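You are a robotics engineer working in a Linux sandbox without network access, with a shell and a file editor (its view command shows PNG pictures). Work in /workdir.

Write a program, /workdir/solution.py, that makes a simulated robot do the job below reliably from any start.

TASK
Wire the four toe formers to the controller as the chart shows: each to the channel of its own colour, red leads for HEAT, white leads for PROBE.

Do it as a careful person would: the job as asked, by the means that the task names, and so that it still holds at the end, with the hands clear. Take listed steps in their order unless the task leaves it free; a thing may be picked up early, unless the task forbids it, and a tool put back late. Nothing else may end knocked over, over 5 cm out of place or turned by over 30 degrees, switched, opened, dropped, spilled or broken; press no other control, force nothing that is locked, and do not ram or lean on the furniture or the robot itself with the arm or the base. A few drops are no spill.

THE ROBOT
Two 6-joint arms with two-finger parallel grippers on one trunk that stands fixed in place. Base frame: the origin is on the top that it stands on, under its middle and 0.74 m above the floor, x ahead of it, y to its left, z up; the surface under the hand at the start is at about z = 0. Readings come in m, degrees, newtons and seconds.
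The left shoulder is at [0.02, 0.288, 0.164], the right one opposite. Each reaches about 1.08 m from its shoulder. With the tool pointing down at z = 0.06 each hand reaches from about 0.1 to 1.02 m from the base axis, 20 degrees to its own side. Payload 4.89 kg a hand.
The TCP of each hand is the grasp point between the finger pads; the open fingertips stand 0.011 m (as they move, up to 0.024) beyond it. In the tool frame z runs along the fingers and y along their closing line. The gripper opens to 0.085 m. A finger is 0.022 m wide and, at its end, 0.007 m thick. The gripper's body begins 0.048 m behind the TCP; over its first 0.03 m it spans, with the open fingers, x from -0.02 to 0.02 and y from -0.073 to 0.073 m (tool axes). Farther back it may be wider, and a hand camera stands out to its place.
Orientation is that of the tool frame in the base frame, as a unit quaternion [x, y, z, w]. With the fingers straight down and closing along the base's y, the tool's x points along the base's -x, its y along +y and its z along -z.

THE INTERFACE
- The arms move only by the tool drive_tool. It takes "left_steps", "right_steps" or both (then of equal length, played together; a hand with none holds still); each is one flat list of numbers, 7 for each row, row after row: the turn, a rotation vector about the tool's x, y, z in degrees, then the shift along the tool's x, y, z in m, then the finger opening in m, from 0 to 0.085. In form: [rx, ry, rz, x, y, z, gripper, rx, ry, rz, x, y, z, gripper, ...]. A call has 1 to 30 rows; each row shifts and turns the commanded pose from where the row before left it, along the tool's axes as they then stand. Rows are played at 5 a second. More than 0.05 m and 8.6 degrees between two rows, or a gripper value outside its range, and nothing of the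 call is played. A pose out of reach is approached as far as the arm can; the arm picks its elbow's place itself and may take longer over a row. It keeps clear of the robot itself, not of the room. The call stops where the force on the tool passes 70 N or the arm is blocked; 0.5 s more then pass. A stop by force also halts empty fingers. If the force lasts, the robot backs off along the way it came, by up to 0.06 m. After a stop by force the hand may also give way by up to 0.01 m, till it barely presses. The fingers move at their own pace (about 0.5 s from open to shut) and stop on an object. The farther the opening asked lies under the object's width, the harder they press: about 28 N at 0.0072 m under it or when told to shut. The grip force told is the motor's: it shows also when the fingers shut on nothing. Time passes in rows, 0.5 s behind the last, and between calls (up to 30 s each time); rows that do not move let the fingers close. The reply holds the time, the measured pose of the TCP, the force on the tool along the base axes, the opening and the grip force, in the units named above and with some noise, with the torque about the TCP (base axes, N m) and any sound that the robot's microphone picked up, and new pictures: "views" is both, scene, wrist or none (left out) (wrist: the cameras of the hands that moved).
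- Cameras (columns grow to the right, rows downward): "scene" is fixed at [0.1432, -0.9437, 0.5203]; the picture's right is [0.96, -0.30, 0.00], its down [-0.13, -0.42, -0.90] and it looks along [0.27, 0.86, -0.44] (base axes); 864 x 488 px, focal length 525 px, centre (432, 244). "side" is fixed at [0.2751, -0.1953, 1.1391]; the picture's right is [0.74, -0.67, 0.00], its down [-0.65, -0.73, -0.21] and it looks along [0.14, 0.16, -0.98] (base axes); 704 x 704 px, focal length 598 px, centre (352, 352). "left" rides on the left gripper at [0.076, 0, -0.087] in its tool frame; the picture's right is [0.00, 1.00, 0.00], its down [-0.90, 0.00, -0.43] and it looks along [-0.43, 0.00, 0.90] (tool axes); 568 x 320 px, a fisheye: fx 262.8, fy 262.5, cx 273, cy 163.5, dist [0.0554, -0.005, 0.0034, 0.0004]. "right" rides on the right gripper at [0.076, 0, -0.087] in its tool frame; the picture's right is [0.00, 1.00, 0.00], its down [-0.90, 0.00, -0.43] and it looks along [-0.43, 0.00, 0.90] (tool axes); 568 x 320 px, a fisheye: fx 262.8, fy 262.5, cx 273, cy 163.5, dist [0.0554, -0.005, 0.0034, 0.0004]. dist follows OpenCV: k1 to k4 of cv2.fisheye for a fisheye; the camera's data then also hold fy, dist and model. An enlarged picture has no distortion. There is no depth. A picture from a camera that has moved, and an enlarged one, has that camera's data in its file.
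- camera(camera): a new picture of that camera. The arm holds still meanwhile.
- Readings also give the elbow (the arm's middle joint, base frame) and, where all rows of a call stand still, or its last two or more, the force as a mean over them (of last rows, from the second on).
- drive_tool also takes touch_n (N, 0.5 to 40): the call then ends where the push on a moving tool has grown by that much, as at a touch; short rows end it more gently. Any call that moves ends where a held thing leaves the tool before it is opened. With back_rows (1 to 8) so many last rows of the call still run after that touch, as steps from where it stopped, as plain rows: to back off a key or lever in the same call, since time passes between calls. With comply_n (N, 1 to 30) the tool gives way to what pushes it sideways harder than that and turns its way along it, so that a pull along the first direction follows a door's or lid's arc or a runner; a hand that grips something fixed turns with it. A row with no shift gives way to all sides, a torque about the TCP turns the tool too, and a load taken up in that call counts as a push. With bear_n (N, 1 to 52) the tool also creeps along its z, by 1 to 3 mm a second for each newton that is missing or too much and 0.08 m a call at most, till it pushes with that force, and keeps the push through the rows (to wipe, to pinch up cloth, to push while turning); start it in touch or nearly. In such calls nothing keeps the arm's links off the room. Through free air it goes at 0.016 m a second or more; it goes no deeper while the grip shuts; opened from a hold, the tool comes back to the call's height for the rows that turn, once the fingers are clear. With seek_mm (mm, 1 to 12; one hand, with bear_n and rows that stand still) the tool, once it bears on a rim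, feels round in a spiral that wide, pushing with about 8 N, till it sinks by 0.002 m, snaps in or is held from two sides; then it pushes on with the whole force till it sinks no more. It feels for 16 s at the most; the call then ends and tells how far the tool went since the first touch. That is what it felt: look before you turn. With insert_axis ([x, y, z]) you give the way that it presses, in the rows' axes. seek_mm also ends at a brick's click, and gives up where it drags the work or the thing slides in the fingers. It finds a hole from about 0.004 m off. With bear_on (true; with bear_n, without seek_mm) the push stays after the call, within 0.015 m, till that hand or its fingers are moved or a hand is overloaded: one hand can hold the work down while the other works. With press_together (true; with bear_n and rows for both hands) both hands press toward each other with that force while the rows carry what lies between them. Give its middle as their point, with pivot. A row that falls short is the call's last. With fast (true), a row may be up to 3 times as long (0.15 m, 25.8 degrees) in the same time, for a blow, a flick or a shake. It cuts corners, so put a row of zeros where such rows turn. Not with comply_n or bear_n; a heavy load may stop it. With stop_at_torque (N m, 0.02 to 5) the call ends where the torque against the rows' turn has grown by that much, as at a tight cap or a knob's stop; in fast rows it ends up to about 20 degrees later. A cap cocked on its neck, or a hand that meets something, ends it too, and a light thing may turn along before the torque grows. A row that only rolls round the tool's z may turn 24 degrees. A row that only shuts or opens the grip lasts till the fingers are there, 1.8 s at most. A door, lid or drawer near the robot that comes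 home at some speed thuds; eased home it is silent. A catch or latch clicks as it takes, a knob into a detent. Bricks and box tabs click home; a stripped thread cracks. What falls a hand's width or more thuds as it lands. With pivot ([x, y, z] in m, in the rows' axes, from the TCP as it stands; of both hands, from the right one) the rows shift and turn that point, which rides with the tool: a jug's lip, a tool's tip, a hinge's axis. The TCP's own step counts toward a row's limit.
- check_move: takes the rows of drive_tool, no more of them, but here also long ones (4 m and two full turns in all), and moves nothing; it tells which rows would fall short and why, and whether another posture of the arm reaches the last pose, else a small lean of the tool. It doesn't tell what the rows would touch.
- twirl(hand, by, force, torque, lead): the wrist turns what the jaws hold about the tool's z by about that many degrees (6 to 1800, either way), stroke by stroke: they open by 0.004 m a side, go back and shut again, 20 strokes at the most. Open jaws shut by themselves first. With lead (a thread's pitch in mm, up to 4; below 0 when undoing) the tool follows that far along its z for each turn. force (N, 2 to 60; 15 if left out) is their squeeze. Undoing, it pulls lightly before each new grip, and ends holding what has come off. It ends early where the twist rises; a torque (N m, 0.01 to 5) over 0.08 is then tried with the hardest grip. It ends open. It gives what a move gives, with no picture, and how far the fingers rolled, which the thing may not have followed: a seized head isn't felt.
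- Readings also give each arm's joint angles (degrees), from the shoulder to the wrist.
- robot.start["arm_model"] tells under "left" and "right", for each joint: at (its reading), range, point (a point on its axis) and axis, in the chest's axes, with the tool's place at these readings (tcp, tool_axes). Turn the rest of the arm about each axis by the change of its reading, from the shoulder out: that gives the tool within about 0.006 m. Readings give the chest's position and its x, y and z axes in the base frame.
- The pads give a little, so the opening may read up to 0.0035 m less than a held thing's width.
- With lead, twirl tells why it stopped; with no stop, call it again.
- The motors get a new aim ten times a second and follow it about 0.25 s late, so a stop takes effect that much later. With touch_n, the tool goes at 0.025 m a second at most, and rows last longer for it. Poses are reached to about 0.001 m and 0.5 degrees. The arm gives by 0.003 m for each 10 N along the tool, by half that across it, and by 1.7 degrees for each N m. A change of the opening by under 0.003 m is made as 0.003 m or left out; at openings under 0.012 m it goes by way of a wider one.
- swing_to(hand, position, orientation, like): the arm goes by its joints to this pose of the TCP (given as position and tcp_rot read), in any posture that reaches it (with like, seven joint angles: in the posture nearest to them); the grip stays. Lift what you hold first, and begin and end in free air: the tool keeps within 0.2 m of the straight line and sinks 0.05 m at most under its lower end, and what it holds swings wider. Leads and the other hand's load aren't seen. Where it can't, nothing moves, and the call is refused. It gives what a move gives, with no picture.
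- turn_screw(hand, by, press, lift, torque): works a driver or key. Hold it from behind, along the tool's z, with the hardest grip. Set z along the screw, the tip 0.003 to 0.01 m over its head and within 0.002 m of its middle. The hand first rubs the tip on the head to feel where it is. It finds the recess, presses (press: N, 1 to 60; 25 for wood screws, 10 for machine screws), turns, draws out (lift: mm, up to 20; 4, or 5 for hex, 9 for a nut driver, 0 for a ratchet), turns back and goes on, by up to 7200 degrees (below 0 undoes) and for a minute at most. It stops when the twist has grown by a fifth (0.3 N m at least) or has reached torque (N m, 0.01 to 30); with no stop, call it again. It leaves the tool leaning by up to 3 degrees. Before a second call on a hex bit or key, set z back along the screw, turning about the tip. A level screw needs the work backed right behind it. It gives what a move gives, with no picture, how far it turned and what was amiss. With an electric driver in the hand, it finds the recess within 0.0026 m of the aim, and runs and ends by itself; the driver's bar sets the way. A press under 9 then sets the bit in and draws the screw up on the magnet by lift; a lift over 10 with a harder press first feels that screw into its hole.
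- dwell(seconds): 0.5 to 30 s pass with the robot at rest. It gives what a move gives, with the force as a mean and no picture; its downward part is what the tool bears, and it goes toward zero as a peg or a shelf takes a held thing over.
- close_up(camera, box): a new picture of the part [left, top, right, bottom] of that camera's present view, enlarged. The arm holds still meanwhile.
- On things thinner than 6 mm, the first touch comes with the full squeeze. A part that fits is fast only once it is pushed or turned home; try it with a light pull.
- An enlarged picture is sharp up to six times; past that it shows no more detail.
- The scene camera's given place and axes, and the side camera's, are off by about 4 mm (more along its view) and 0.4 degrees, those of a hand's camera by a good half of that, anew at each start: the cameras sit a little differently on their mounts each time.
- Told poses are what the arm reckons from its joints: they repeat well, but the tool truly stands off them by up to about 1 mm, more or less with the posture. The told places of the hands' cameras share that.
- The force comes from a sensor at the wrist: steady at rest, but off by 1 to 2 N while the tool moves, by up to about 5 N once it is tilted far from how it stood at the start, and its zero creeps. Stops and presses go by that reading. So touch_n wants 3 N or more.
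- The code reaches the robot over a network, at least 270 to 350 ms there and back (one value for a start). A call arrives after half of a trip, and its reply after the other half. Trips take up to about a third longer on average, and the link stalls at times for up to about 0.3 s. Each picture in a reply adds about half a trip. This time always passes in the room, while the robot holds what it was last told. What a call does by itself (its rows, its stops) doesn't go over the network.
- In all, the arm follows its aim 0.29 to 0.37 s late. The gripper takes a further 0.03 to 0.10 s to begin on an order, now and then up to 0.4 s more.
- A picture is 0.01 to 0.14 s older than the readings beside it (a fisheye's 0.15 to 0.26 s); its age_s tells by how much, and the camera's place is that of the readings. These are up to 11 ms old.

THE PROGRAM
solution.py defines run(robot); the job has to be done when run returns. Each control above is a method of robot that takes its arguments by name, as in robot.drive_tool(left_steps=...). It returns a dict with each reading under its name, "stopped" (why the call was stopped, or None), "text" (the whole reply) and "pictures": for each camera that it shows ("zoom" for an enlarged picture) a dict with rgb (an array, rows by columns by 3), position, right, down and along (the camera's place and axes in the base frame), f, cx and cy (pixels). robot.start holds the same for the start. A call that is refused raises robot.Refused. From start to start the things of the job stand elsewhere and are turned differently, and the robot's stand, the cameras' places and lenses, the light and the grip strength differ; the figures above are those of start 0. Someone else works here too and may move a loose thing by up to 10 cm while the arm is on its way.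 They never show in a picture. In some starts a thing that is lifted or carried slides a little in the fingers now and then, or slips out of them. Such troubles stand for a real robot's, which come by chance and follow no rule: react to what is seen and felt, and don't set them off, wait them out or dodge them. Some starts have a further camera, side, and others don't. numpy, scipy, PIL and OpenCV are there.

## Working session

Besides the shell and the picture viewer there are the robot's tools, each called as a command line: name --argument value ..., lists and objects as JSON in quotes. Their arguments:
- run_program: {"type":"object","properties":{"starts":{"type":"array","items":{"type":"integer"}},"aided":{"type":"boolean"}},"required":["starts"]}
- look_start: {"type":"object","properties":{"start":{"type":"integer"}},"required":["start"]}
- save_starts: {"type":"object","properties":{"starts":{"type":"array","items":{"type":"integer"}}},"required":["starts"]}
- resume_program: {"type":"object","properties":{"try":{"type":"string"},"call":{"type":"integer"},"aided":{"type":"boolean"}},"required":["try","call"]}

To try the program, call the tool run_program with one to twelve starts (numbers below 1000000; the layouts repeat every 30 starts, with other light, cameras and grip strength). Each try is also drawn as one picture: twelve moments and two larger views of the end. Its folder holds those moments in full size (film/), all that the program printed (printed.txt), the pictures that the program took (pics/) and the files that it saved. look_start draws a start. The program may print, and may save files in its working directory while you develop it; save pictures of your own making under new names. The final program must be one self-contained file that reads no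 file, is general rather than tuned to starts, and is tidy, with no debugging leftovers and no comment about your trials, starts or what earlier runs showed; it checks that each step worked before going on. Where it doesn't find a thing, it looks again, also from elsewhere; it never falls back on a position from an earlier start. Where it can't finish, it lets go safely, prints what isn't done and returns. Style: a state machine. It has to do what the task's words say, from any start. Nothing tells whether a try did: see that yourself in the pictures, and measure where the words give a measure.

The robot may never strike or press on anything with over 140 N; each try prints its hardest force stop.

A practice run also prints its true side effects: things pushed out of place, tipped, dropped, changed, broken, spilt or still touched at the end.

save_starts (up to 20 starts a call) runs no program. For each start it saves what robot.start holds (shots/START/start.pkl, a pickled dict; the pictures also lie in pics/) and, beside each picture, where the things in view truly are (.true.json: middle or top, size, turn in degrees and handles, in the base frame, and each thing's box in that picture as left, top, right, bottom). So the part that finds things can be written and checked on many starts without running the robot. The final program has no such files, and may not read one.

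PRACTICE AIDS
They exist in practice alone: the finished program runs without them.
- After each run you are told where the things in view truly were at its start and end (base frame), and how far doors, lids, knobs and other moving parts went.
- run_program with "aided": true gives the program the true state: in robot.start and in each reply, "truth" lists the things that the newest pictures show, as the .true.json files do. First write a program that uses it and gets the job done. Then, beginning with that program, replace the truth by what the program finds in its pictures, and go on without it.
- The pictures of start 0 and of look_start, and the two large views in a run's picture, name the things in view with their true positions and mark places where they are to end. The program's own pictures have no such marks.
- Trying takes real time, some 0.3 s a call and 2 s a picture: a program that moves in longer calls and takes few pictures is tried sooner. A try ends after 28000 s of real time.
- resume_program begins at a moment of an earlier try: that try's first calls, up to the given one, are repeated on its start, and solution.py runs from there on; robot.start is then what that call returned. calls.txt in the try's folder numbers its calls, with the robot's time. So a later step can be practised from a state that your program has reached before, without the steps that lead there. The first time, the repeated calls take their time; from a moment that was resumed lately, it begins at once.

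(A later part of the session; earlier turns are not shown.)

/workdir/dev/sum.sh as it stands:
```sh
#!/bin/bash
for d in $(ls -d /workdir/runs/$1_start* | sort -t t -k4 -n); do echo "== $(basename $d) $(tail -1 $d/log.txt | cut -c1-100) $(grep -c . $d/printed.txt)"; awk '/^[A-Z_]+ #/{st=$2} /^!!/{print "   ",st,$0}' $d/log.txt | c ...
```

```bash
cd /workdir && cat src/g_job.py | head -420
```

```text
# ---------------------------------------------------------------- the job

@dataclass(eq=False)
class Socket:
    kind: str
    place: np.ndarray
    yaw: float
    pushed_home: bool = False
    filled: bool = False        # pushed home, and not seen empty since

    def plug(self, short=0.0):
        """A plug in this socket, or so far short of it."""
        back = BODY_LENGTH / 2 - SEAT_DEPTH + short
        return Plug(self.kind, self.place - back * heading_axes(self.yaw)[0], self.yaw)


@dataclass(eq=False)
class Link:
    """Two sockets that one lead has to join, the left one first."""
    name: str
    kind: str
    sockets: list
    side: int
    setbacks: int = 0

    @property
    def free(self):
        return [socket for socket in self.sockets if not socket.filled]

    @property
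    def middle(self):
        return (self.sockets[0].place + self.sockets[1].place) / 2

    @property
    def width(self):
        return gap(self.sockets[0].place, self.sockets[1].place)

    @cached_property
    def loop(self):
        """About where the lead will hang once both plugs are in, as a closed outline."""
        a, b = (socket.plug().tail for socket in self.sockets)
        t = span(0, 1, 0.02)[:, None]
        ahead = heading_axes(self.sockets[0].yaw)[0]
        curves = [a + (b - a) * t * t * (3 - 2 * t) - ahead * 3 * t * (1 - t) * pull for pull in span(0.05, 0.25, 0.01)]
        curve = min(curves, key=lambda c: abs(np.linalg.norm(np.diff(c, axis=0), axis=1).sum() - CABLE_LENGTH))
        return np.vstack([a + 0.1 * ahead, curve, b + 0.1 * ahead])[:, :2].astype(np.float32)

    def cover(self, point):
        """How much the finished lead hinders the taking of a plug that lies at a point."""
        within = cv2.pointPolygonTest(self.loop, (float(point[0]), float(point[1])), True)
        depth = (self.middle - point) @ heading_axes(self.sockets[0].yaw)[0]
        stiffness = np.interp(depth, [0.06, 0.09], [2.5, 1.0])
        return stiffness * np.clip((0.028 - abs(within)) / 0.012, 0, 1) + 0.3 * (within > 0)


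def colour_name(colour):
    hue = cv2.cvtColor(colour[None, None].astype(np.float32), cv2.COLOR_RGB2HSV)[0, 0, 0]
    hues = {"yellow": 50, "green": 130, "blue": 220, "purple": 275}
    return min(hues, key=lambda name: abs(wrap(hue - hues[name])))


def make_links(row, pairs):
    links = []
    for pair, kind in itertools.product(pairs, KINDS):
        places = sorted((port.sockets[kind] for port in pair), key=lambda place: -row.across(place))
        side = 1 if row.across(pair[0].middle + pair[1].middle - row.middle) > 0 else -1
        links.append(Link(f"{colour_name(pair[0].colour)} {SOCKET_NAME[kind]}", kind,
                          [Socket(kind, place, row.yaw) for place in places], side))
    return links


def left_first(lead):
    """The plugs of a lead in the order in which they lie, looking along their pins."""
    a, b = lead
    left = heading_axes(a.yaw)[1] + heading_axes(b.yaw)[1]
    return (a, b) if (a.centre - b.centre) @ left > 0 else (b, a)


@dataclass
class Step:
    """A plug and the socket it is to go to; `anchor` is the socket that holds its other end, if any."""
    link: Link
    plug: Plug
    socket: Socket
    anchor: Socket = None


@dataclass
class Opening:
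    """A way to begin a link: its first step, where the other plug then comes to lie, and what speaks against it."""
    step: Step
    mate: Plug
    mate_rest: np.ndarray
    cost: float

    def cost_between(self, finished, waiting):
        """The cost once some links are finished and while some plugs still wait on the bench."""
        drag = np.linspace(self.mate.centre, self.mate_rest, 6)[1:]
        bumped = sum(min(gap(place, plug.centre) for place in drag) < 0.028 for plug in waiting)
        covered = sum(link.cover(self.step.plug.centre) + 1.3 * link.cover(self.mate_rest) for link in finished)
        return self.cost + covered + 0.7 * bumped


class State(Enum):
    CALIBRATE = auto()      # find where the hand cameras truly sit
    FIND_SOCKETS = auto()   # find the sockets and pair them by colour
    SURVEY = auto()         # find the plugs and which of them share a lead
    CHOOSE = auto()         # pick the next plug and its socket
    INSPECT = auto()        # look at that plug from close by and plan the grasp
    TAKE = auto()
    CARRY = auto()
    INSERT = auto()
    RELEASE = auto()
    PUT_DOWN = auto()       # lay the held plug on a free spot, to take it afresh
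    TUG = auto()            # pull a plug that cannot be taken to a free spot by its cable
    VERIFY = auto()         # see that every socket holds its plug
    FINISH = auto()


class Wiring:
    """The state machine. Each state is a method that returns the next state."""

    # Where the camera looks from, one after another while something is not found: (depth, outward) from the row.
    VIEWPOINTS = [(-0.175, 0.25), (-0.20, 0.12), (-0.15, 0.37), (-0.24, 0.25), (-0.18, -0.03)]

    def __init__(self, robot):
        self.robot = robot
        self.arms = {1: Arm(robot, "left"), -1: Arm(robot, "right")}
        self.side = 1
        self.row, self.links = None, []
        self.bench, self.loose, self.leads, self.anchors = None, [], [], {}
        self.known_pairs = []
        self.turns, self.fruitless_looks = 0, 0
        self.troubles = []      # places where a grasp failed or was not possible
        self.step, self.grasp, self.hold = None, None, None

    def run(self):
        state = State.CALIBRATE
        while state is not None:
            state = getattr(self, state.name.lower())()

    @property
    def arm(self):
        return self.arms[self.side]

    def open_links(self, side):
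        return [link for link in self.links if link.side == side and link.free and link.setbacks < MAX_SETBACKS]

    def setback(self, what):
        self.step.link.setbacks += 1
        print(f"{self.step.link.name}: {what}")

    def troubles_at(self, point):
        return sum(gap(point, place) < 0.01 for place in self.troubles)

    # ------------------------------------------------------------ looking

    def calibrate(self):
        for side, arm in self.arms.items():
            for x, y, z in ((0.33, 0.17, 0.12), (0.33, 0.10, 0.16), (0.36, 0.22, 0.22)):
                arm.move(Pose(np.array([x, side * y, z])), opening=0.03, rest=2)
                if arm.calibrate():
                    break
            self.park(arm)
        return State.FIND_SOCKETS

    def find_sockets(self):
        ports = []
        for x, y in ((0.36, 0.17), (0.33, 0.30), (0.40, 0.10), (0.30, 0.20)):
            for side, arm in self.arms.items():
                arm.move(Pose(np.array([x, side * y, 0.21]), tilt=20.0), opening=0.085, rest=2)
                ports = merge_ports(ports + find_ports(arm.look(
                    [(x + 0.13, side * y + shift, SOCKET_HEIGHT) for shift in (-0.27, 0.27)])))
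                self.park(arm)
            pairs = pair_by_colour(ports)
            if pairs:
                self.row = Row(ports)
                self.links = make_links(self.row, pairs)
                return State.SURVEY
        return State.FINISH

    def park(self, arm):
        """Takes an arm up and out of the other one's way."""
        pose = arm.pose
        arm.move(pose.at_height(max(pose.tip[2], 0.2)), Pose(np.array([0.38, arm.side * 0.46, 0.40])), rest=0)

    def view_bench(self, depth, outward):
        """Maps this side of the bench, and notes which of its plugs still sit in their sockets."""
        eye = self.row.point(depth, self.side * outward, 0.0)
        pose = self.arm.pose
        self.arm.move(pose.at_height(max(pose.tip[2], 0.15)), self.arm.camera_over(eye, SURVEY_EYE), opening=0.085, rest=2)
        corners = np.array([(-0.21, 0, 0), (0.27, 0, 0), (0, -0.21, 0), (0, 0.21, 0)])
        pictures = [self.arm.look(eye + [0, shift, 0] + corners) for shift in (-0.19 * self.side, 0.19 * self.side)]
        self.bench = Bench(pictures, eye - [0.22, 0.40, 0], eye + [0.31, 0.40, 0], 0.001, self.row)
        for socket in self.sockets():
            if socket.pushed_home and abs(socket.place[1] - eye[1]) < 0.28:
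                socket.filled = self.bench.shows_seated(socket.plug())

    def sockets(self):
        return [socket for link in self.links for socket in link.sockets]

    def loose_plugs(self, bench, kind):
        seated = [bench.flatten(socket.plug().centre) for socket in self.sockets() if socket.filled and socket.kind == kind]
        return [plug for plug in bench.find_plugs(kind)
                if all(gap(plug.centre, place) > (0.016 if plug.score > 0.65 else 0.028) for place in seated)]

    def survey(self):
        if not self.open_links(self.side):
            return State.VERIFY
        self.view_bench(*self.VIEWPOINTS[self.fruitless_looks])
        self.loose, self.leads, self.anchors = [], [], {}
        for kind in KINDS:
            plugs = self.loose_plugs(self.bench, kind)[:9]
            self.loose += plugs
            for link in self.links:
                for socket in link.sockets:
                    if link.kind == kind and socket.filled and link.free:
                        plugs.append(Plug(kind, self.bench.flatten(socket.plug().centre), socket.yaw))
                        self.anchors[socket] = plugs[-1]
            self.leads += find_leads(self.bench, plugs, self.known_pairs)
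        self.known_pairs = [(a.centre, b.centre) for a, b in self.leads]
        return State.CHOOSE

    def verify(self):
        if any(socket.pushed_home for link in self.links if link.side == self.side for socket in link.sockets):
            self.view_bench(-0.175, 0.17)
        if self.open_links(self.side):
            return State.SURVEY
        self.park(self.arm)
        self.side, self.turns, self.fruitless_looks = -self.side, self.turns + 1, 0
        for link in self.links:
            link.setbacks = 0
        if self.turns == MAX_TURNS or not any(link.free for link in self.links):
            return State.FINISH
        return State.SURVEY

    # ------------------------------------------------------------ planning

    def choose(self):
        links = self.open_links(self.side)
        if not links:
            return State.VERIFY
        begun = [link for link in links if len(link.free) == 1]
        self.step = self.second_plug(begun[0]) if begun else self.first_plug(links)
        if self.step:
            self.fruitless_looks = 0
            return State.INSPECT
        self.fruitless_looks += 1
        if self.fruitless_looks == len(self.VIEWPOINTS):
            self.fruitless_looks = 0
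            for link in begun[:1] or links:
                link.setbacks = MAX_SETBACKS
        return State.SURVEY

    def second_plug(self, link):
        anchor = next(socket for socket in link.sockets if socket.filled)
        for a, b in self.leads + [lead[::-1] for lead in self.leads]:
            if a is self.anchors[anchor] and b in self.loose:
                return Step(link, b, link.free[0], anchor)
        return None

    def first_plug(self, links):
        """The first step of that order of work in which the plugs are easiest to take."""
        def outward(plug):
            return self.side * self.row.across(plug.centre)

        def ours(lead):
            beyond = [plug for plug in self.loose if plug.kind == lead[0].kind and plug not in lead and plug.score > 0.6
                      and outward(plug) > (outward(lead[0]) + outward(lead[1])) / 2]
            return len(beyond) < 2 * sum(link.kind == lead[0].kind for link in links)

        leads = [lead for lead in self.leads if all(plug in self.loose for plug in lead) and ours(lead)]
        openings = {(link, lead): self.openings(link, lead) for link in links for lead in leads if link.kind == lead[0].kind}
        hindrance = {plug: self.hindrance(plug) for lead in leads for plug in lead}

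        def plan(order):
            total, steps = 0.0, []
            finished = [link for link in self.links if not link.free]
            waiting = [plug for lead in leads for plug in lead]
            for link, lead in order:
                waiting = [plug for plug in waiting if plug not in lead]
                costs = [way.cost_between(finished, waiting) + (not steps) * (hindrance[way.step.plug] + 0.4 * hindrance[way.mate])
                         for way in openings[link, lead]]
                total += min(costs) + 0.3 * sum(done.side == link.side and done.width > link.width + 0.05 for done in finished)
                steps.append(openings[link, lead][int(np.argmin(costs))].step)
                finished.append(link)
            return total, steps[0]

        for count in range(len(links), 0, -1):
            plans = [plan(order) for order in itertools.permutations(openings, count)
                     if len(set(itertools.chain(*order))) == 2 * count]
            if plans:
                return min(plans, key=lambda option: option[0])[1]
        return None

    def openings(self, link, lead):
        """The two ways to begin a link with a lead without crossing its cable.

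        The other plug stays where it is if the lead is spread by the right amount. With less, the stiff
        cable pushes it ahead; with more, it is dragged along.
        """
        row, plugs, ways = self.row, left_first(lead), []
        for plug, mate, socket, aside in zip(plugs, plugs[::-1], link.sockets, (-1, 1)):
            spread = aside * (mate.centre - socket.place) @ row.left
            cost = 12 * max(0.0, 0.09 - spread) + 2.0 * (spread < 0.02) + 6 * gap(link.middle, mate.centre) ** 2
            if gap(mate.centre, socket.place) > 0.30:
                rest = row.point(-0.125, row.across(socket.place) + np.sign(spread) * aside * 0.21, PLUG_TOP / 2)
                cost += 0.4
            else:
                pushed = np.interp(spread, [0.04, 0.075], [0.7, 0.0]) * max(0.0, -row.depth(plug.centre) - 0.03)
                rest = mate.centre + (0.005 + pushed) * row.ahead - 0.006 * aside * row.left
            ways.append(Opening(Step(link, plug, socket), mate, rest, cost))
        return ways

    def hindrance(self, plug):
        crowded = self.bench.crowding(self.bench.clutter(plug), plug, -0.004, 0.018) > 20
        return 0.8 * crowded + 3.0 * self.troubles_at(plug.centre)

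    def obstacles(self, plugs):
        """Points on what the hand must not touch: the housings, loose plugs, seated ones and their stiff cable ends."""
        seated = [socket.plug().outline(0.024) for socket in self.sockets() if socket.filled]
        return np.concatenate([self.row.roof()] + seated + [plug.outline() for plug in plugs if plug.score > 0.6])

    def best_spot(self, spots, yaw):
        """That one of some places for the present plug which is near, clear, in reach and leaves its cable slack."""
        plug, bench = self.step.plug, self.bench
        clutter = bench.clutter(plug) & ~bench.stroke(plug.cable[:25], 0.008)
        body = spots[:, None] + span(-0.02, 0.02, 0.01)[:, None] * heading_axes(yaw)[0]
        score = np.minimum(bench.value(bench.clearance(clutter), body).min(1), 0.028)
        score -= 0.1 * np.linalg.norm(spots - plug.centre, axis=1) + np.maximum(0, self.row.depth(spots) + 0.085)
        score -= np.maximum(0, 0.315 - np.linalg.norm(spots[:, :2] - self.arm.base[:2], axis=1))
        if self.step.anchor:
            score -= np.maximum(0, np.linalg.norm(spots - self.step.anchor.place, axis=1) - 0.26)
        for place in self.troubles:
            score -= 0.01 * (np.linalg.norm(spots - place, axis=1) < 0.025)
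        return spots[np.argmax(score)]

    def entry_for(self, view, pose, height, obstacles):
        """Where the shut fingers can come down beside the cables over a pose, to slide in at the given height."""
        for spot in view.bare_spots(pose)[:60]:
            entry = Pose(at_height(spot, clearing(height, pose.tilt)), pose.yaw, pose.tilt)
            halfway = entry.shifted(at_height(pose.tip - spot, 0) / 2)
            if not entry.touches(obstacles, 0.0) and not halfway.touches(obstacles, 0.0):
                return entry
        return pose.at_height(clearing(height, pose.tilt))

    def plan_grasp(self, view, plug, obstacles):
        """The least crowded grasp of a plug that is in reach and has nothing in the hand's way, if there is one."""
        clutter = view.clutter(plug)
        failed_before = self.troubles_at(plug.centre) > 0
        overhung = view.area(clutter, plug, -0.028, 0.042, 0.018) > 12
        crowding = {(along, opening): view.crowding(clutter, plug, along, opening)
                    for opening in ((0.022, 0.019) if overhung else (0.026, 0.022, 0.019)) for along in (-0.004, -0.001, -0.008)}
        for tilt in (WORK_TILT, 0.0, -12.0, -25.0):
            for along, opening in sorted(crowding, key=lambda grip: crowding[grip] > 6):
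                crowded = failed_before or crowding[along, opening] > 6
                pose = Pose(at_height(plug.at(along), clearing(CABLE_HEIGHT if crowded else BENCH_HEIGHT, tilt)), plug.yaw, tilt)
                if pose.touches(obstacles, opening):
                    continue
                if not self.arm.reaches(pose.at_height(0.12), pose):
                    break
                return Grasp(pose, opening, self.entry_for(view, pose, PLUG_HEIGHT, obstacles) if crowded or overhung else None)
        return None

    def plan_pinch(self, plug, obstacles, pull):
        """A grasp of a plug's cable, near the plug and away from other things, if there is one."""
        cable = np.column_stack([plug.cable, np.zeros(len(plug.cable))])
        clutter = self.bench.clutter(plug) & ~self.bench.stroke(cable[:40], 0.008)
        places = [Plug(plug.kind, cable[i], yaw_of(cable[i - 3] - cable[i + 3])) for i in range(5, 30)]
        places.sort(key=lambda place: self.bench.crowding(clutter, place, 0.0, 0.016) + 1500 * gap(place.centre, plug.tail)
                    + 150 * self.troubles_at(place.centre))
        for place, tilt in itertools.product(places, (0.0, WORK_TILT, -15.0, -28.0)):
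            pose = Pose(at_height(place.centre, clearing(0.001, tilt)), wrap(place.yaw + 180 * (abs(place.yaw) > 110)), tilt)
            if not pose.touches(obstacles, 0.016) and self.arm.reaches(pose.at_height(0.12), pose, pose.shifted(pull)):
                view = self.close_view(pose.tip, pose.yaw)
                return Grasp(pose, 0.016, self.entry_for(view, pose, CABLE_HEIGHT + 0.003, obstacles))
        return None

    # ------------------------------------------------------------ handling

    def close_view(self, point, yaw):
        self.arm.move(self.arm.camera_over(point, CLOSE_EYE, float(np.clip(yaw, -60, 60))), opening=0.026, rest=2)
        picture = self.arm.look(point + lattice([-0.055, 0.055], [-0.055, 0.055], [0]))
        return Bench([picture], point - 0.055, point + 0.055, 0.0005, self.row)

    def inspect(self):
        expected = self.step.plug
        troubles = self.troubles_at(expected.centre)
        view = self.close_view(expected.centre, expected.yaw)
        plug = view.find_again(expected)
        if plug.score < 0.55:
            self.setback("the plug is not where it was seen")
            self.troubles.append(expected.centre)
            return State.TUG if troubles else State.SURVEY
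        plug.cable, self.step.plug = expected.cable, plug
        others = [other for kind in KINDS for other in self.loose_plugs(view, kind) if gap(other.centre, plug.centre) > 0.01]
        others += [other for other in self.loose if gap(other.centre, plug.centre) > 0.04]
        self.grasp = None if troubles % 3 == 2 else self.plan_grasp(view, plug, self.obstacles(others))
        if self.grasp:
            return State.TAKE
        self.troubles.append(plug.centre)
        return State.TUG if troubles or self.step.anchor else State.CHOOSE

    def holding(self):
        return abs(self.arm.width - BODY_WIDTH) < 0.0015

    def holding_pose(self, plug, pitch=0.0):
        """The pose in which the held plug lies as given, or is pitched up about the end of its pin."""
        nose = BODY_LENGTH / 2 + PIN_LENGTH[plug.kind]
        along, rise = self.hold
        offset = Rotation.from_euler("ZY", [plug.yaw, -pitch], degrees=True).apply([along - nose, 0, rise])
        return Pose(plug.at(nose) + offset, plug.yaw, self.grasp.pose.tilt + pitch)

    def take(self):
        arm, plug = self.arm, self.step.plug
        if arm.take(self.grasp) and self.holding():
            self.hold = plug.local(arm.tip)[0], arm.tip[2] - plug.centre[2]
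            return State.CARRY if self.grasp.pose.tilt == WORK_TILT else State.PUT_DOWN
```

```bash
cd /workdir && sed -n '420,520p' src/g_job.py; cat dev/hooks.py
```

```text
            return State.CARRY if self.grasp.pose.tilt == WORK_TILT else State.PUT_DOWN
        self.setback("the grasp failed")
        self.troubles.append(plug.centre)
        arm.let_go(self.grasp.opening)
        return State.SURVEY

    def lost(self):
        self.setback("the plug slipped out of the fingers")
        self.arm.let_go(0.022)
        return State.SURVEY

    def carry(self):
        plug, socket, row = self.step.plug, self.step.socket, self.row
        depth = min(row.depth(plug.centre), -0.075)
        lane = [Plug(plug.kind, at_height(plug.centre, CARRY_HEIGHT), plug.yaw),
                Plug(plug.kind, row.point(depth, row.across(plug.centre), CARRY_HEIGHT), plug.yaw),
                Plug(plug.kind, row.point(max(depth, -0.115), row.across(socket.place), CARRY_HEIGHT), row.yaw)]
        standoff = self.holding_pose(socket.plug(PIN_LENGTH[plug.kind] + 0.014))
        arrived = self.arm.move(*map(self.holding_pose, lane), standoff.shifted(0.015 * UP), standoff, stride=0.025, rest=2)
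        if not self.holding():
            return self.lost()
        if not arrived:
            self.setback("the way to the socket was not free")
            return State.PUT_DOWN
        return State.INSERT

    def insert(self):
        """A plug that hangs nose down jams, and the hand then ends up high: the next push pitches it up."""
        arm, socket, row = self.arm, self.step.socket, self.row
        picture = arm.look([socket.place + 0.016 * UP, socket.place - 0.08 * row.ahead])
        place, contrast = find_hole(picture, socket.place, socket.kind, 0.005)
        if contrast > 0.4:
            socket.place = place
        short, pitch = PIN_LENGTH[socket.kind] + 0.006, 3.0
        for attempt, force in enumerate(PUSH_FORCES):
            ready = self.holding_pose(socket.plug(short), pitch)
            if not (arm.move(ready, stride=0.01, rest=0) and self.holding()):
                break
            if arm.push(row.ahead, force, 10.0 if attempt else 7.0):
                socket.pushed_home = socket.filled = True
                return State.RELEASE
            rise = arm.tip[2] - ready.tip[2]
            pitch = max(pitch + (6.0 if rise > 0.0008 else -4.0 if rise < -0.002 else 2.0), -2.0)
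            arm.move(arm.pose.shifted((ready.tip - arm.tip) @ row.ahead * row.ahead), stride=0.01, rest=0)
        if not self.holding():
            return self.lost()
        self.setback("the plug did not snap in")
        return State.PUT_DOWN

    def release(self):
        self.arm.let_go(0.019)
        seat = self.bench.flatten(self.step.socket.plug().centre)
        self.known_pairs = [tuple(seat if gap(place, self.step.plug.centre) < 0.015 else place for place in pair)
                            for pair in self.known_pairs]
        self.troubles = []
        return State.SURVEY

    def put_down(self):
        arm, plug, row, here = self.arm, self.step.plug, self.row, self.arm.pose
        zone = lattice(span(-0.22, -0.07, 0.005), row.across(plug.centre) + span(-0.2, 0.2, 0.005))
        spot = self.best_spot(np.array([row.point(*place, PLUG_TOP / 2) for place in zone]), row.yaw)
        goal = self.holding_pose(Plug(plug.kind, spot, row.yaw))
        back = here.shifted(-max(0.0, row.depth(here.tip) + 0.07) * row.ahead)
        arm.move(here.at_height(CARRY_HEIGHT), back.at_height(CARRY_HEIGHT), goal.at_height(CARRY_HEIGHT),
                 goal.shifted(0.015 * UP), stride=0.025, rest=0)
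        arm.move(arm.pose.at_height(goal.tip[2]), stride=0.004, touch_n=3.0)
        self.step.link.setbacks += 1
        arm.let_go(0.022)
        return State.SURVEY

    def tug(self):
        arm, plug = self.arm, self.step.plug
        self.setback("the plug is hemmed in; pulling it clear")
        spots = plug.at(*lattice(span(-0.075, -0.02, 0.005), span(-0.05, 0.05, 0.005)).T)
        pull = self.best_spot(spots, plug.yaw) - plug.centre + 0.004 * UP
        obstacles = self.obstacles([other for other in self.loose if gap(other.centre, plug.centre) > 0.01])
        pinch = self.plan_pinch(plug, obstacles, pull)
        if pinch is None:
            return State.SURVEY
        self.troubles.append(pinch.pose.tip)
        if arm.take(pinch) and 0.001 < arm.width < 0.009:
            here = arm.pose
            if not arm.move(here.shifted(0.004 * UP), here.shifted(pull), stride=0.003, rest=0, touch_n=4.0):
                arm.move(arm.pose.shifted(-0.2 * at_height(pull, 0)), stride=0.005, rest=0)
        arm.let_go(pinch.opening)
        return State.SURVEY

    def finish(self):
        if not self.links:
            print("Not done: the sockets of the four formers and their channels were not found.")
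        for link in self.links:
            if link.free:
                print(f"Not done: {link.name}")
        return None


def run(robot):
    Wiring(robot).run()


# ======== development hooks
import pickle, base64, time as _time
np.set_printoptions(precision=1, suppress=True, linewidth=200)
RESUME=None; ONE_SIDE=False; MAXCALLS=480
class Proxy:
    def __init__(s,robot): s._r=robot; s.n=0; s.t=0; s.start=robot.start; s.Refused=robot.Refused
    def __getattr__(s,k):
        f=getattr(s._r,k)
        def g(**a):
            s.n+=1; r=f(**a); s.t=r.get('time',s.t)
            if k=='drive_tool':
                h='left' if 'left_steps' in a else 'right'
                p=np.array(r[h+'_position'])+Rotation.from_quat(r[h+'_tcp_rot']).apply([0,0,PAD_REACH])
                L('   #%d %s n%d %s tip%s F%s w%.1f'%(s.n,h[0],len(a[h+'_steps'])//7,','.join(x[:5] for x in a if x not in('views',h+'_steps','insert_axis','bear_n')),p*1e3,np.array(r[h+'_contact_force']),r[h+'_grip_width']*1e3),(r['stopped'] or '').split('): ')[-1].split(';')[0][:70],*[l.split(': ')[-1] for l in r['text'].split('\n') if l.startswith('heard') or 'went since' in l])
            if k=='check_move' and 'short' in r['text']: L('   #%d check'%s.n,r['text'][:110])
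            return r
        return g
def L(*a):
    with open('log.txt','a') as f: print(*a,file=f)
def print(*a,file=None,**k):
    import builtins
    if file is None: L('!!',*a)
    else: builtins.print(*a,file=file,**k)
def draw(B,W,plugs,name,ways=True):
    im=np.dstack([np.maximum(B.maps['red'],B.maps['white']),B.maps['white'],np.maximum(B.maps['white'],0.3*~B.seen)]); im=(im*200).astype(np.uint8).copy()
    px=lambda P:tuple(int(v) for v in ((np.array(P)[1::-1]-B.low[::-1])/B.step).round())
    for p in plugs:
        cv2.line(im,px(p.centre),px(p.at(0.025)),(0,255,0),1)
        if p.score<0.8: cv2.putText(im,'%.2f'%p.score,px(p.at(0.04,-0.015)),0,0.4,(0,255,255))
    if ways:
        for a,b in W.leads: cv2.polylines(im,[np.array([px(q) for q in a.cable])],False,(0,120,255),1)
    if W.step and ways: cv2.circle(im,px(W.step.plug.centre),20,(255,255,0)); cv2.circle(im,px(W.step.socket.place),6,(255,255,0))
    cv2.imwrite(name,im[...,::-1])
_cv=Wiring.close_view
def close_view(self,p,y):
    self._close=_cv(self,p,y); return self._close
Wiring.close_view=close_view
def run(robot):
    P=Proxy(robot)
    state=State.CALIBRATE
    if RESUME:
        d=min([pickle.loads(base64.b64decode(r)) for r in RESUME],key=lambda d:sum(np.linalg.norm(d['arms'][s]['position']-robot.start[h+'_position']) for s,h in((1,'left'),(-1,'right'))))
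        P.n=d['n']; P.start={**d['start'],**{k:v for k,v in robot.start.items() if k not in('pictures','arm_model')}}
        for l in d['links']: l['setbacks']=0
        d['w']['fruitless_looks']=0
        W=Wiring(P); state=State.SURVEY
        for s in (1,-1): W.arms[s].__dict__.update(d['arms'][s])
        W.row=Row.__new__(Row); W.row.__dict__.update(d['row'])
        W.links=[Link(**{**l,'sockets':[Socket(**x) for x in l['sockets']]}) for l in d['links']]
        W.__dict__.update(d['w'])
    else: W=Wiring(P)
    st={k:v for k,v in P.start.items() if k!='pictures'}; st['pictures']={h:{**P.start['pictures'][h],'rgb':np.zeros((320,568,0))} for h in('left','right')}
    t0=W.turns; nstart=P.n
    t00=_time.process_time()
    while state is not None:
        if state is State.SURVEY:
            pickle.dump(dict(n=P.n,start=st,arms={s:{k:v for k,v in a.__dict__.items() if k in('position','rotation','opening','eye','eye_axes','eye_error')} for s,a in W.arms.items()},
              row={k:v for k,v in W.row.__dict__.items() if k!='ports'},links=[{**{k:v for k,v in l.__dict__.items() if k!='loop'},'sockets':[x.__dict__ for x in l.sockets]} for l in W.links],
              w={k:W.__dict__[k] for k in SAVED}),open('state_%03d.pkl'%P.n,'wb'))
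        L('%s #%d t%.0f'%(state.name,P.n,P.t)); n0=P.n; old=state
        state=getattr(W,state.name.lower())()
        if old is State.VERIFY and ONE_SIDE and state is State.SURVEY and W.turns>t0: state=None
        if P.n>nstart+MAXCALLS: state=None
        if old is State.CHOOSE:
            draw(W.bench,W,W.loose,'b_%03d.png'%n0)
            if W.step: L('  ->',W.step.link.name,'2nd' if W.step.anchor else '1st',W.step.plug.centre[:2]*1e3,round(W.step.plug.yaw),'%.2f'%W.step.plug.score,'to',W.step.socket.place[:2]*1e3)
        if old is State.VERIFY and W.bench: draw(W.bench,W,[],'b_%03dv.png'%n0,False)
        if old is State.INSPECT:
            draw(W._close,W,[W.step.plug],'c_%03d.png'%n0,False)
            if state is State.TAKE: L('  grasp',W.step.plug.centre[:2]*1e3,round(W.step.plug.yaw),'along %.0f'%(W.step.plug.local(W.grasp.pose.tip)[0]*1e3),W.grasp.opening,W.grasp.pose.tilt,'z%.1f'%(W.grasp.pose.tip[2]*1e3),'entry' if W.grasp.entry else '',np.array(W.step.plug.local(W.grasp.entry.tip))*1e3 if W.grasp.entry else '','%.2f'%W.step.plug.score)
    L('END filled',sum(s.filled for s in W.sockets()),'t%.0f'%P.t,'cpu %.0f'%(_time.process_time()-t00))
SAVED=('side','known_pairs','fruitless_looks','troubles','turns')
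```

```bash
cd /workdir && cat src/b_geom.py src/e_bench.py; sed -n '85,115p' src/d_panel.py
```

```text
# ---------------------------------------------------------------- geometry

def heading_axes(yaw):
    """The level unit vectors along and to the left of a heading."""
    c, s = np.cos(np.radians(yaw)), np.sin(np.radians(yaw))
    return np.array([c, s, 0.0]), np.array([-s, c, 0.0])


def yaw_of(vector):
    return float(np.degrees(np.arctan2(vector[1], vector[0])))


def wrap(angle):
    return (angle + 180.0) % 360.0 - 180.0


def at_height(point, z):
    return np.array([point[0], point[1], z])


def gap(a, b):
    """The distance between two points as seen from above."""
    return float(np.hypot(a[0] - b[0], a[1] - b[1]))


def lattice(*axes):
    """All combinations of the given coordinates, one point to a row."""
    return np.stack(np.meshgrid(*axes, indexing="ij"), -1).reshape(-1, len(axes))


def span(low, high, step):
    return np.linspace(low, high, int(round((high - low) / step)) + 1)


def tool_rotation(yaw=0.0, tilt=0.0):
    """Fingers down, camera behind them; `tilt` swings the fingertips towards the heading."""
    return Rotation.from_euler("ZY", [yaw, -tilt], degrees=True) * Rotation.from_quat([0, 1, 0, 0])


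def sample(image, uv):
    """Values of a one-channel image at (column, row) positions."""
    return map_coordinates(image, [uv[..., 1], uv[..., 0]], order=1, mode="nearest")


def blur(image, sigma):
    return cv2.GaussianBlur(image, (0, 0), sigma)


class Picture:
    """An enlarged (undistorted) picture with its camera."""

    def __init__(self, data, shift=0.0):
        self.rgb = data["rgb"].astype(np.float32) + 4.0
        self.position = np.array(data["position"], float) + shift
        self.axes = np.array([data["right"], data["down"], data["along"]], float)
        self.focal, self.centre = data["f"], np.array([data["cx"], data["cy"]]) - 0.5

    def project(self, points):
        q = (points - self.position) @ self.axes.T
        return self.centre + self.focal * q[..., :2] / np.maximum(q[..., 2:], 1e-3)

    def on_plane(self, uv, point, normal):
        """Where the ray through a pixel meets a plane."""
        ray = np.append((np.asarray(uv) - self.centre) / self.focal, 1.0) @ self.axes
        return self.position + ray * ((point - self.position) @ normal) / (ray @ normal)

    def warp(self, points):
        """The colours at a grid of points, and which of them lie within the picture."""
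        uv = self.project(points).astype(np.float32)
        inside = np.all((uv >= 1) & (uv <= np.array(self.rgb.shape[1::-1]) - 2), axis=-1)
        return cv2.remap(self.rgb, uv[..., 0], uv[..., 1], cv2.INTER_LINEAR,
                         borderMode=cv2.BORDER_REPLICATE), inside


def redness(rgb):
    """About 1 on red plastic and 0 on all other colours here."""
    ratio = np.log(rgb[..., 0] / np.maximum(rgb[..., 1], rgb[..., 2]))
    return np.clip((ratio - 0.25) / 0.5, 0, 1)


# ---------------------------------------------------------------- plugs and leads

@dataclass(eq=False)
class Plug:
    """A plug as seen from above: the middle of its body and where its pin points."""
    kind: str
    centre: np.ndarray
    yaw: float
    score: float = 1.0
    cable: np.ndarray = None    # its cable's run from the tail on, where that has been traced

    def at(self, along, across=0.0):
        ahead, left = heading_axes(self.yaw)
        return self.centre + np.multiply.outer(along, ahead) + np.multiply.outer(across, left)

    @property
    def tail(self):
        return self.at(-BODY_LENGTH / 2 - BOOT_LENGTH)

    def local(self, points):
        """How far points lie ahead of the middle, and how far to its left."""
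        ahead, left = heading_axes(self.yaw)
        return (points - self.centre) @ ahead, (points - self.centre) @ left

    def outline(self, cable=0.0):
        """Points on top of the body, the pin, the boot and so much of the cable."""
        body = lattice(span(-0.013, 0.013, 0.0026), [-0.006, 0, 0.006])
        slim = np.concatenate([span(-0.024 - cable, -0.016, 0.004), span(0.016, 0.014 + PIN_LENGTH[self.kind], 0.004)])
        return np.concatenate([self.at(*body.T) + PLUG_TOP / 2 * UP, self.at(slim) + 0.003 * UP])


def other_kind(kind):
    return KINDS[1 - KINDS.index(kind)]


class Bench:
    """A part of the bench seen from one place: maps of how red and how white each spot of it is."""

    def __init__(self, pictures, low, high, step, row):
        self.low, self.step, self.eye = np.array(low[:2]), step, pictures[0].position
        xs, ys = (np.arange(low[i], high[i], step) for i in (0, 1))
        self.grid = lattice(xs, ys, [PLUG_TOP / 2]).reshape(len(xs), len(ys), 3)
        self.maps = {kind: np.zeros(self.grid.shape[:2], np.float32) for kind in KINDS}
        self.seen = np.zeros(self.grid.shape[:2], bool)
        open_bench = ~row.hides(self.grid, self.eye)
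        for picture in pictures:
            rgb, inside = picture.warp(self.grid)
            inside &= open_bench
            if not inside.any():
                continue
            red, white, on_bench = self.colours(blur(rgb, 0.6), inside)
            fresh = on_bench & ~self.seen
            self.maps["red"][fresh], self.maps["white"][fresh] = red[fresh], white[fresh]
            self.seen |= fresh
        edge = np.ones((int(0.002 / step) | 1,) * 2)
        self.hidden = {kind: np.minimum(cv2.dilate(self.maps[other_kind(kind)], edge), 1 - self.maps[kind]) for kind in KINDS}

    def colours(self, rgb, inside):
        """How red and how much paler than the bench round about each spot is, and which spots show the bench."""
        def local_median(image):
            small = cv2.resize(image, None, fx=self.step / 0.002, fy=self.step / 0.002, interpolation=cv2.INTER_AREA)
            level = cv2.medianBlur(np.clip(small, 1, 250).astype(np.uint8), 35).astype(np.float32)
            return cv2.resize(blur(level, 3.0), image.shape[::-1])

        red, pale = redness(rgb), rgb.min(-1)
        usual = np.median(pale[inside])
        level = local_median(np.where(inside & (red < 0.1), pale, usual))
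        reach = int(0.04 / self.step) | 1
        off_bench = cv2.dilate((level < 0.6 * usual).astype(np.uint8), np.ones((reach, reach))) > 0
        level = local_median(np.where(inside & (pale > 0.92 * level), pale, level))
        full = np.minimum(0.2, 0.6 * np.log(259 / level))
        return red, np.clip((np.log(pale / level) / full - 0.25) / 0.75, 0, 1), inside & ~off_bench

    def value(self, image, points):
        uv = (points[..., 1::-1] - self.low[::-1]) / self.step
        return map_coordinates(image, [uv[..., 1], uv[..., 0]], order=1, mode="constant")

    def flatten(self, point):
        """Where a raised point appears in the maps."""
        return self.eye + (point - self.eye) * (self.eye[2] - PLUG_TOP / 2) / (self.eye[2] - point[..., 2:])

    def plug_score(self, kind, poses):
        """How well a plug's outline fits at each (x, y, yaw); a cable of the other colour may hide a part of it."""
        turn = np.radians(poses[:, 2:])
        ahead, left = np.hstack([np.cos(turn), np.sin(turn)]), np.hstack([-np.sin(turn), np.cos(turn)])
        slant = (poses[:, :2] - self.eye[:2]) / self.eye[2]
        flanks = 0.4 * PLUG_TOP * np.abs(np.column_stack([(slant * ahead).sum(1), (slant * left).sum(1)]))

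        def part(along, across, outside=False, maps=self.maps):
            local = lattice(along, across) / 1000
            local = local + (outside or kind == "red") * np.sign(local) * flanks[:, None]
            points = poses[:, None, :2] + local[..., :1] * ahead[:, None] + local[..., 1:] * left[:, None]
            return self.value(maps[kind], points).mean(1)

        body_spots = [-12.5, -8, -4, 0, 4, 8, 12.5], [-5.5, -2, 2, 5.5]
        boot_spots = [-16, -19, -22], [-1.5, 0, 1.5]
        hidden = part(*body_spots, maps=self.hidden)
        body = part(*body_spots) / np.maximum(1 - hidden, 0.45) - 0.3 * hidden
        boot = part(*boot_spots) + 0.4 * part(*boot_spots, maps=self.hidden)
        sides = part([-12, -6, 0, 6, 12], [-8.5, 8.5], True)
        ends = (part([15.5], [-6, -4, 4, 6], True) + part([-16, -18], [-6.5, 6.5], True)) / 2
        pin = part([17, 20, 23], [-1.5, 0, 1.5], True)
        return 0.8 * body + 0.2 * boot - 0.3 * sides - 0.3 * ends - 0.1 * pin

    def fit_plug(self, kind, poses):
        """The plug that fits best at or next to one of the poses."""
        near = poses[np.argmax(self.plug_score(kind, poses))] + lattice(*[span(-0.002, 0.002, 0.0004)] * 2, span(-9, 9, 1.5))
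        fit = self.plug_score(kind, near)
        x, y, yaw = near[fit > fit.max() - 0.02].mean(0)
        return Plug(kind, np.array([x, y, PLUG_TOP / 2]), wrap(yaw), float(fit.max()))

    def find_again(self, plug):
        """A plug near the place where it was seen before."""
        poses = [*plug.centre[:2], plug.yaw] + lattice(*[span(-0.008, 0.008, 0.001)] * 2, span(-20, 20, 5))
        return self.fit_plug(plug.kind, poses)

    def find_plugs(self, kind):
        """The plugs of one colour that lie on the bench, the clearest first."""
        size = (int(0.009 / self.step) | 1,) * 2
        own, hidden = cv2.blur(self.maps[kind], size), cv2.blur(self.hidden[kind], size)
        stride = int(round(0.002 / self.step))
        spots = self.grid[::stride, ::stride][((own + hidden > 0.7) & (own > 0.2))[::stride, ::stride], :2]
        yaws = np.arange(-180.0, 180.0, 10.0)
        poses = np.column_stack([np.repeat(spots, len(yaws), 0), np.tile(yaws, len(spots))])
        scores = self.plug_score(kind, poses)
        plugs = []
        while len(poses) and scores.max() > 0.35:
            plug = self.fit_plug(kind, poses[[np.argmax(scores)]])
            if plug.score > 0.45:
                plugs.append(plug)
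            along, across = plug.local(poses * [1, 1, 0])
            keep = (np.abs(along) > 0.024) | (np.abs(across) > 0.012)
            poses, scores = poses[keep], scores[keep]
        return sorted(plugs, key=lambda plug: -plug.score)

    def trace(self, start, ends):
        """Follows the cable of one plug. For each end: the cost of reaching it, and the way there."""
        own = blur(self.maps[start.kind], 0.001 / self.step)
        other = blur(self.maps[other_kind(start.kind)], 0.001 / self.step)
        toll = np.clip(1 - own / 0.75, 0, 1) * np.where(self.seen, 1 - 0.8 * np.clip(2 * other, 0, 1), 0.5)
        stride, turns = 0.004, np.radians([0, -3, 3, -7, 7, -12, 12, -18, 18, -26, 26, -40, 40])
        tails = np.array([end.tail[:2] for end in ends])
        facing = np.radians([end.yaw for end in ends])
        paths, cost, open_way = start.tail[None, None, :2], np.zeros(1), None
        angle = np.radians([start.yaw + 180.0])
        best = [(np.inf, None)] * len(ends)
        for count in range(1, int((CABLE_LENGTH + 0.04) / stride)):
            parent = np.repeat(np.arange(len(cost)), len(turns))
            bend = np.tile(turns, len(cost))
            angle = angle[parent] + bend
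            place = paths[parent, -1] + stride * np.column_stack([np.cos(angle), np.sin(angle)])
            cost = cost[parent] + 1.0 - self.value(1 - toll, place) + 2.5 * bend ** 2
            order = np.argsort(cost)
            cells = np.column_stack([place / 0.002, angle % (2 * np.pi) / 0.2]).astype(int)[order]
            first = np.unique(cells @ [1 << 20, 1 << 8, 1], return_index=True)[1]
            keep = order[np.sort(first)[:300]]
            paths = np.concatenate([paths[parent[keep]], place[keep, None]], 1)
            angle, cost = angle[keep], cost[keep]
            if count * stride < CABLE_LENGTH:
                open_way = paths[0]
            miss = np.linalg.norm(paths[:, -1, None] - tails, axis=2)
            total = (cost[:, None] + (miss / 0.004) ** 2 + 4 * (1 - np.cos(angle[:, None] - facing))
                     + abs(count * stride - CABLE_LENGTH) / 0.008)
            for i, j in enumerate(total.argmin(0)):
                if total[j, i] < best[i][0]:
                    best[i] = (float(total[j, i]), paths[j])
        return best, open_way

    def clutter(self, plug):
        """A map of everything but the given plug and the start of its cable."""
        along, across = plug.local(self.grid)
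        slant = (plug.centre - self.eye) / self.eye[2]
        extra = 0.002 + PLUG_TOP / 2 * np.abs(np.array(heading_axes(plug.yaw)) @ slant)
        body = (np.abs(along) < BODY_LENGTH / 2 + extra[0]) & (np.abs(across) < BODY_WIDTH / 2 + extra[1])
        ends = (np.abs(along) < 0.03) & (np.abs(across) < np.where(along < 0, 0.004, 0.002) + extra[1])
        red = np.where((body | ends) & (plug.kind == "red"), 0, self.maps["red"])
        white = np.where((body & (plug.kind == "white")) | (ends & ~body), 0, self.maps["white"])
        return np.maximum(red, white) > 0.5

    def area(self, mask, place, back, front, half_width):
        """The area in square mm that a mask covers within a box round a plug, or round a place given like one."""
        along, across = place.local(self.grid[mask])
        return np.sum((back < along) & (along < front) & (np.abs(across) < half_width)) * (self.step * 1000) ** 2

    def crowding(self, clutter, place, along, opening):
        """The area that clutter covers between and under the fingers of a grasp."""
        return self.area(clutter, place, along - PAD_HALF_WIDTH - 0.003, along + PAD_HALF_WIDTH + 0.003, opening / 2 + 0.005)

    def bare_spots(self, pose):
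        """Places near a pose where the shut fingers can come down on no cable, the best first."""
        ahead, left = heading_axes(pose.yaw)
        shifts = lattice(*[span(-0.036, 0.036, 0.003)] * 2)
        footprint = lattice(span(-0.014, 0.014, 0.002), span(-0.010, 0.010, 0.002))
        points = pose.tip + (shifts[:, None] + footprint) @ np.array([ahead, left])
        covered = self.value(np.maximum(*self.maps.values()), points).mean(1)
        cost = 0.5 * covered + np.linalg.norm(shifts, axis=1) + 0.5 * np.maximum(shifts[:, 0], 0)
        return pose.tip + shifts[np.argsort(cost)] @ np.array([ahead, left])

    def clearance(self, clutter):
        """A map of the distance to the nearest clutter or unseen spot."""
        return cv2.distanceTransform((self.seen & ~clutter).astype(np.uint8), cv2.DIST_L2, 3) * self.step

    def stroke(self, way, width):
        """A map of the band along a way."""
        band = np.zeros(self.seen.shape, np.uint8)
        pixels = ((way[:, 1::-1] - self.low[::-1]) / self.step).round().astype(np.int32)
        return cv2.polylines(band, [pixels], False, 1, int(width / self.step)) > 0

    def shows_seated(self, plug):
        """Whether a plug's colour shows where it would sit in its socket."""
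        points = plug.at(*lattice(span(-0.013, -0.005, 0.002), [-0.004, -0.002, 0, 0.002, 0.004]).T)
        return self.value(self.maps[plug.kind], self.flatten(points + 0.005 * UP)).mean() > 0.3


def side_by_side(a, b):
    return gap(a.centre, b.centre) < 0.06 and abs(wrap(a.yaw - b.yaw)) < 25


def pairings(items, costs):
    """All ways to pair off the items, with their costs; an item may stay single."""
    if not items:
        yield 0.0, []
        return
    first, rest = items[0], items[1:]
    for cost, pairs in pairings(rest, costs):
        yield cost + SINGLE_COST, pairs
    for other in rest:
        if costs[first, other] < 2 * SINGLE_COST:
            for cost, pairs in pairings([item for item in rest if item != other], costs):
                yield cost + costs[first, other], [(first, other)] + pairs


def find_leads(bench, plugs, known):
    """Pairs off plugs of one colour by their cables; `known` holds the places of earlier pairs."""
    ends = list(enumerate(plugs))
    for i, plug in enumerate(plugs):
        twin = Plug(plug.kind, plug.centre, wrap(plug.yaw + 180.0))
        if bench.plug_score(plug.kind, np.array([[*plug.centre[:2], twin.yaw]]))[0] > plug.score - 0.18:
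            ends.append((i, twin))      # which end holds the cable is in doubt
    ways = {}
    for i, start in ends:
        found, start.cable = bench.trace(start, [end for _, end in ends])
        for (j, end), (cost, way) in zip(ends, found):
            if cost < ways.get((i, j), [UNTRACED_COST])[0]:
                ways[i, j], ways[j, i] = (cost, start.yaw, way), (cost, end.yaw, way[::-1])
    costs = {}
    for (i, a), (j, b) in itertools.combinations(enumerate(plugs), 2):
        shift = min([max(gap(a.centre, p), gap(b.centre, q)) for pair in known for p, q in (pair, pair[::-1])], default=1.0)
        likely = max(side_by_side(a, b), np.clip((0.06 - shift) / 0.04, 0, 1))
        doubt = max(0.0, 0.68 - a.score) + max(0.0, 0.68 - b.score)
        costs[i, j] = ways.get((i, j), [UNTRACED_COST])[0] - 5.0 * likely + 40.0 * doubt
    pairs = min(pairings(list(range(len(plugs))), costs), key=lambda option: option[0])[1]
    for i, j in pairs + [pair[::-1] for pair in pairs]:
        if (i, j) in ways:
            _, plugs[i].yaw, plugs[i].cable = ways[i, j]
    return [(plugs[i], plugs[j]) for i, j in pairs]
        """How high the housings stand at these places."""
        depth, across = self.depth(points), np.abs(self.across(points))
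        within = (depth > -0.002) & (across < self.half_width)
        return within * np.where(across < 0.135, 0.102, np.where(depth > 0.025, 0.175, 0.072))

    def hides(self, points, eye):
        """Whether the housings stand between an eye and points on the bench."""
        sight = (eye - points) / (eye[2] - points[..., 2:])
        return np.any([self.height(points + sight * z) > z for z in (0.0, 0.03, 0.065, 0.095)], axis=0)

    def roof(self):
        """Points on top of the housings."""
        local = lattice(span(0.002, 0.11, 0.006), span(0.001 - self.half_width, self.half_width - 0.001, 0.006))
        points = self.middle + local @ np.array([self.ahead, self.left])
        points[:, 2] = self.height(points)
        return points


def merge_ports(ports):
    """Keeps each port once, as seen from nearest."""
    kept = []
    for port in sorted(ports, key=lambda port: port.seen_from):
        if all(gap(port.middle, other.middle) > 0.03 for other in kept):
            kept.append(port)
    return kept


def pair_by_colour(ports):
    """The ports in twos of one colour, or None unless each has just one such partner."""
    pairs = [(a, b) for a, b in itertools.combinations(ports, 2) if np.linalg.norm(a.colour - b.colour) < 0.1]
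    return pairs if len(pairs) == FORMERS and len(set(itertools.chain(*pairs))) == 2 * FORMERS else None
```

```bash
cd /workdir && dev/sum.sh 014 14
```

```text
== 014_start1 END filled 16 t551 cpu 29 0
    #242 !! blue PROBE: the plug is hemmed in; pulling it clear
== 014_start10 END filled 14 t959 cpu 50 0
    #209 !! blue HEAT: the plug is hemmed in; pulling it clear
    #228 !! blue HEAT: the plug is hemmed in; pulling it clear
    #244 !! blue HEAT: the plug is hemmed in; pulling it clear
    #262 !! blue HEAT: the plug is hemmed in; pulling it clear
    #278 !! blue HEAT: the plug is hemmed in; pulling it clear
    #314 !! purple HEAT: the plug is hemmed in; pulling it clear
    #331 !! purple HEAT: the plug is hemmed in; pulling it clear
    #346 !! purple PROBE: the plug is hemmed in; pulling it clear
    #364 !! purple PROBE: the plug is hemmed in; pulling it clear
    #420 !! purple HEAT: the plug is hemmed in; pulling it clear
    #437 !! purple HEAT: the plug is hemmed in; pulling it clear
    #469 !! purple HEAT: the plug is not where it was seen
    #476 !! purple HEAT: the plug is not where it was seen
    #478 !! purple HEAT: the plug is hemmed in; pulling it clear
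== 014_start11 END filled 16 t759 cpu 30 0
    #62 !! green HEAT: the plug is hemmed in; pulling it clear
    #78 !! green HEAT: the plug is hemmed in; pulling it clear
    #94 !! green HEAT: the plug is hemmed in; pulling it clear
    #111 !! yellow PROBE: the grasp failed
    #123 !! green HEAT: the plug is hemmed in; pulling it clear
== 014_start12 END filled 12 t960 cpu 44 0
    #85 !! yellow PROBE: the plug slipped out of the fingers
    #140 !! green HEAT: the plug is hemmed in; pulling it clear
    #204 !! green HEAT: the grasp failed
    #217 !! green HEAT: the grasp failed
    #230 !! green HEAT: the grasp failed
    #243 !! green HEAT: the grasp failed
    #255 !! green HEAT: the plug is hemmed in; pulling it clear
    #270 !! green HEAT: the plug is hemmed in; pulling it clear
    #286 !! green HEAT: the grasp failed
    #299 !! green HEAT: the grasp failed
    #362 !! blue PROBE: the plug is hemmed in; pulling it clear
    #413 !! blue HEAT: the grasp failed
    #426 !! blue HEAT: the grasp failed
    #445 !! blue HEAT: the plug did not snap in
== 014_start13 END filled 13 t869 cpu 50 0
    #78 !! green PROBE: the grasp failed
    #137 !! green PROBE: the plug is hemmed in; pulling it clear
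    #152 !! green PROBE: the plug is hemmed in; pulling it clear
    #169 !! green PROBE: the grasp failed
    #250 !! purple HEAT: the plug is hemmed in; pulling it clear
    #265 !! purple HEAT: the plug is hemmed in; pulling it clear
    #281 !! purple HEAT: the plug is hemmed in; pulling it clear
    #297 !! purple HEAT: the plug is hemmed in; pulling it clear
    #312 !! purple HEAT: the plug is hemmed in; pulling it clear
    #327 !! purple HEAT: the plug is hemmed in; pulling it clear
    #342 !! purple HEAT: the plug is hemmed in; pulling it clear
    #358 !! purple HEAT: the plug is hemmed in; pulling it clear
    #374 !! purple HEAT: the plug is hemmed in; pulling it clear
    #389 !! purple HEAT: the plug is hemmed in; pulling it clear
== 014_start14 END filled 16 t670 cpu 29 0
    #98 !! green HEAT: the plug is hemmed in; pulling it clear
    #130 !! green PROBE: the plug is hemmed in; pulling it clear
    #278 !! purple HEAT: the plug is hemmed in; pulling it clear
== 014_start15 END filled 16 t807 cpu 38 0
    #118 !! green HEAT: the plug is hemmed in; pulling it clear
    #253 !! blue HEAT: the plug did not snap in
    #297 !! blue PROBE: the plug is hemmed in; pulling it clear
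    #319 !! blue PROBE: the plug is hemmed in; pulling it clear
    #341 !! blue PROBE: the plug is hemmed in; pulling it clear
== 014_start16 END filled 16 t598 cpu 21 0
    #243 !! blue PROBE: the plug is hemmed in; pulling it clear
== 014_start4 END filled 14 t1018 cpu 43 0
    #109 !! green HEAT: the plug is hemmed in; pulling it clear
    #206 !! blue HEAT: the plug is hemmed in; pulling it clear
    #223 !! blue PROBE: the grasp failed
    #236 !! purple PROBE: the grasp failed
    #249 !! purple PROBE: the grasp failed
    #262 !! purple PROBE: the grasp failed
    #274 !! purple PROBE: the plug is hemmed in; pulling it clear
    #290 !! purple PROBE: the grasp failed
    #319 !! blue HEAT: the plug is hemmed in; pulling it clear
    #336 !! blue HEAT: the grasp failed
    #355 !! blue HEAT: the plug did not snap in
    #428 !! blue PROBE: the plug is hemmed in; pulling it clear
    #443 !! blue PROBE: the plug is hemmed in; pulling it clear
    #466 !! blue PROBE: the plug did not snap in
== 014_start6 END filled 14 t764 cpu 35 0
    #194 !! blue HEAT: the plug is hemmed in; pulling it clear
    #224 !! blue HEAT: the plug is hemmed in; pulling it clear
    #311 !! purple HEAT: the plug is hemmed in; pulling it clear
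    #369 !! blue PROBE: the plug is hemmed in; pulling it clear
    #480 !! blue PROBE: the plug is hemmed in; pulling it clear
== 014_start7 END filled 16 t863 cpu 37 0
    #94 !! green PROBE: the plug is hemmed in; pulling it clear
    #110 !! green PROBE: the plug is hemmed in; pulling it clear
    #126 !! green PROBE: the plug is hemmed in; pulling it clear
    #145 !! green PROBE: the plug is hemmed in; pulling it clear
    #161 !! green PROBE: the plug is hemmed in; pulling it clear
    #181 !! green PROBE: the grasp failed
    #195 !! green PROBE: the grasp failed
    #214 !! green PROBE: the plug did not snap in
    #271 !! green HEAT: the plug is hemmed in; pulling it clear
== 014_start8 END filled 16 t665 cpu 27 0
    #226 !! blue PROBE: the grasp failed
    #239 !! blue PROBE: the grasp failed
    #251 !! blue PROBE: the plug is hemmed in; pulling it clear
    #301 !! purple HEAT: the plug is hemmed in; pulling it clear
```

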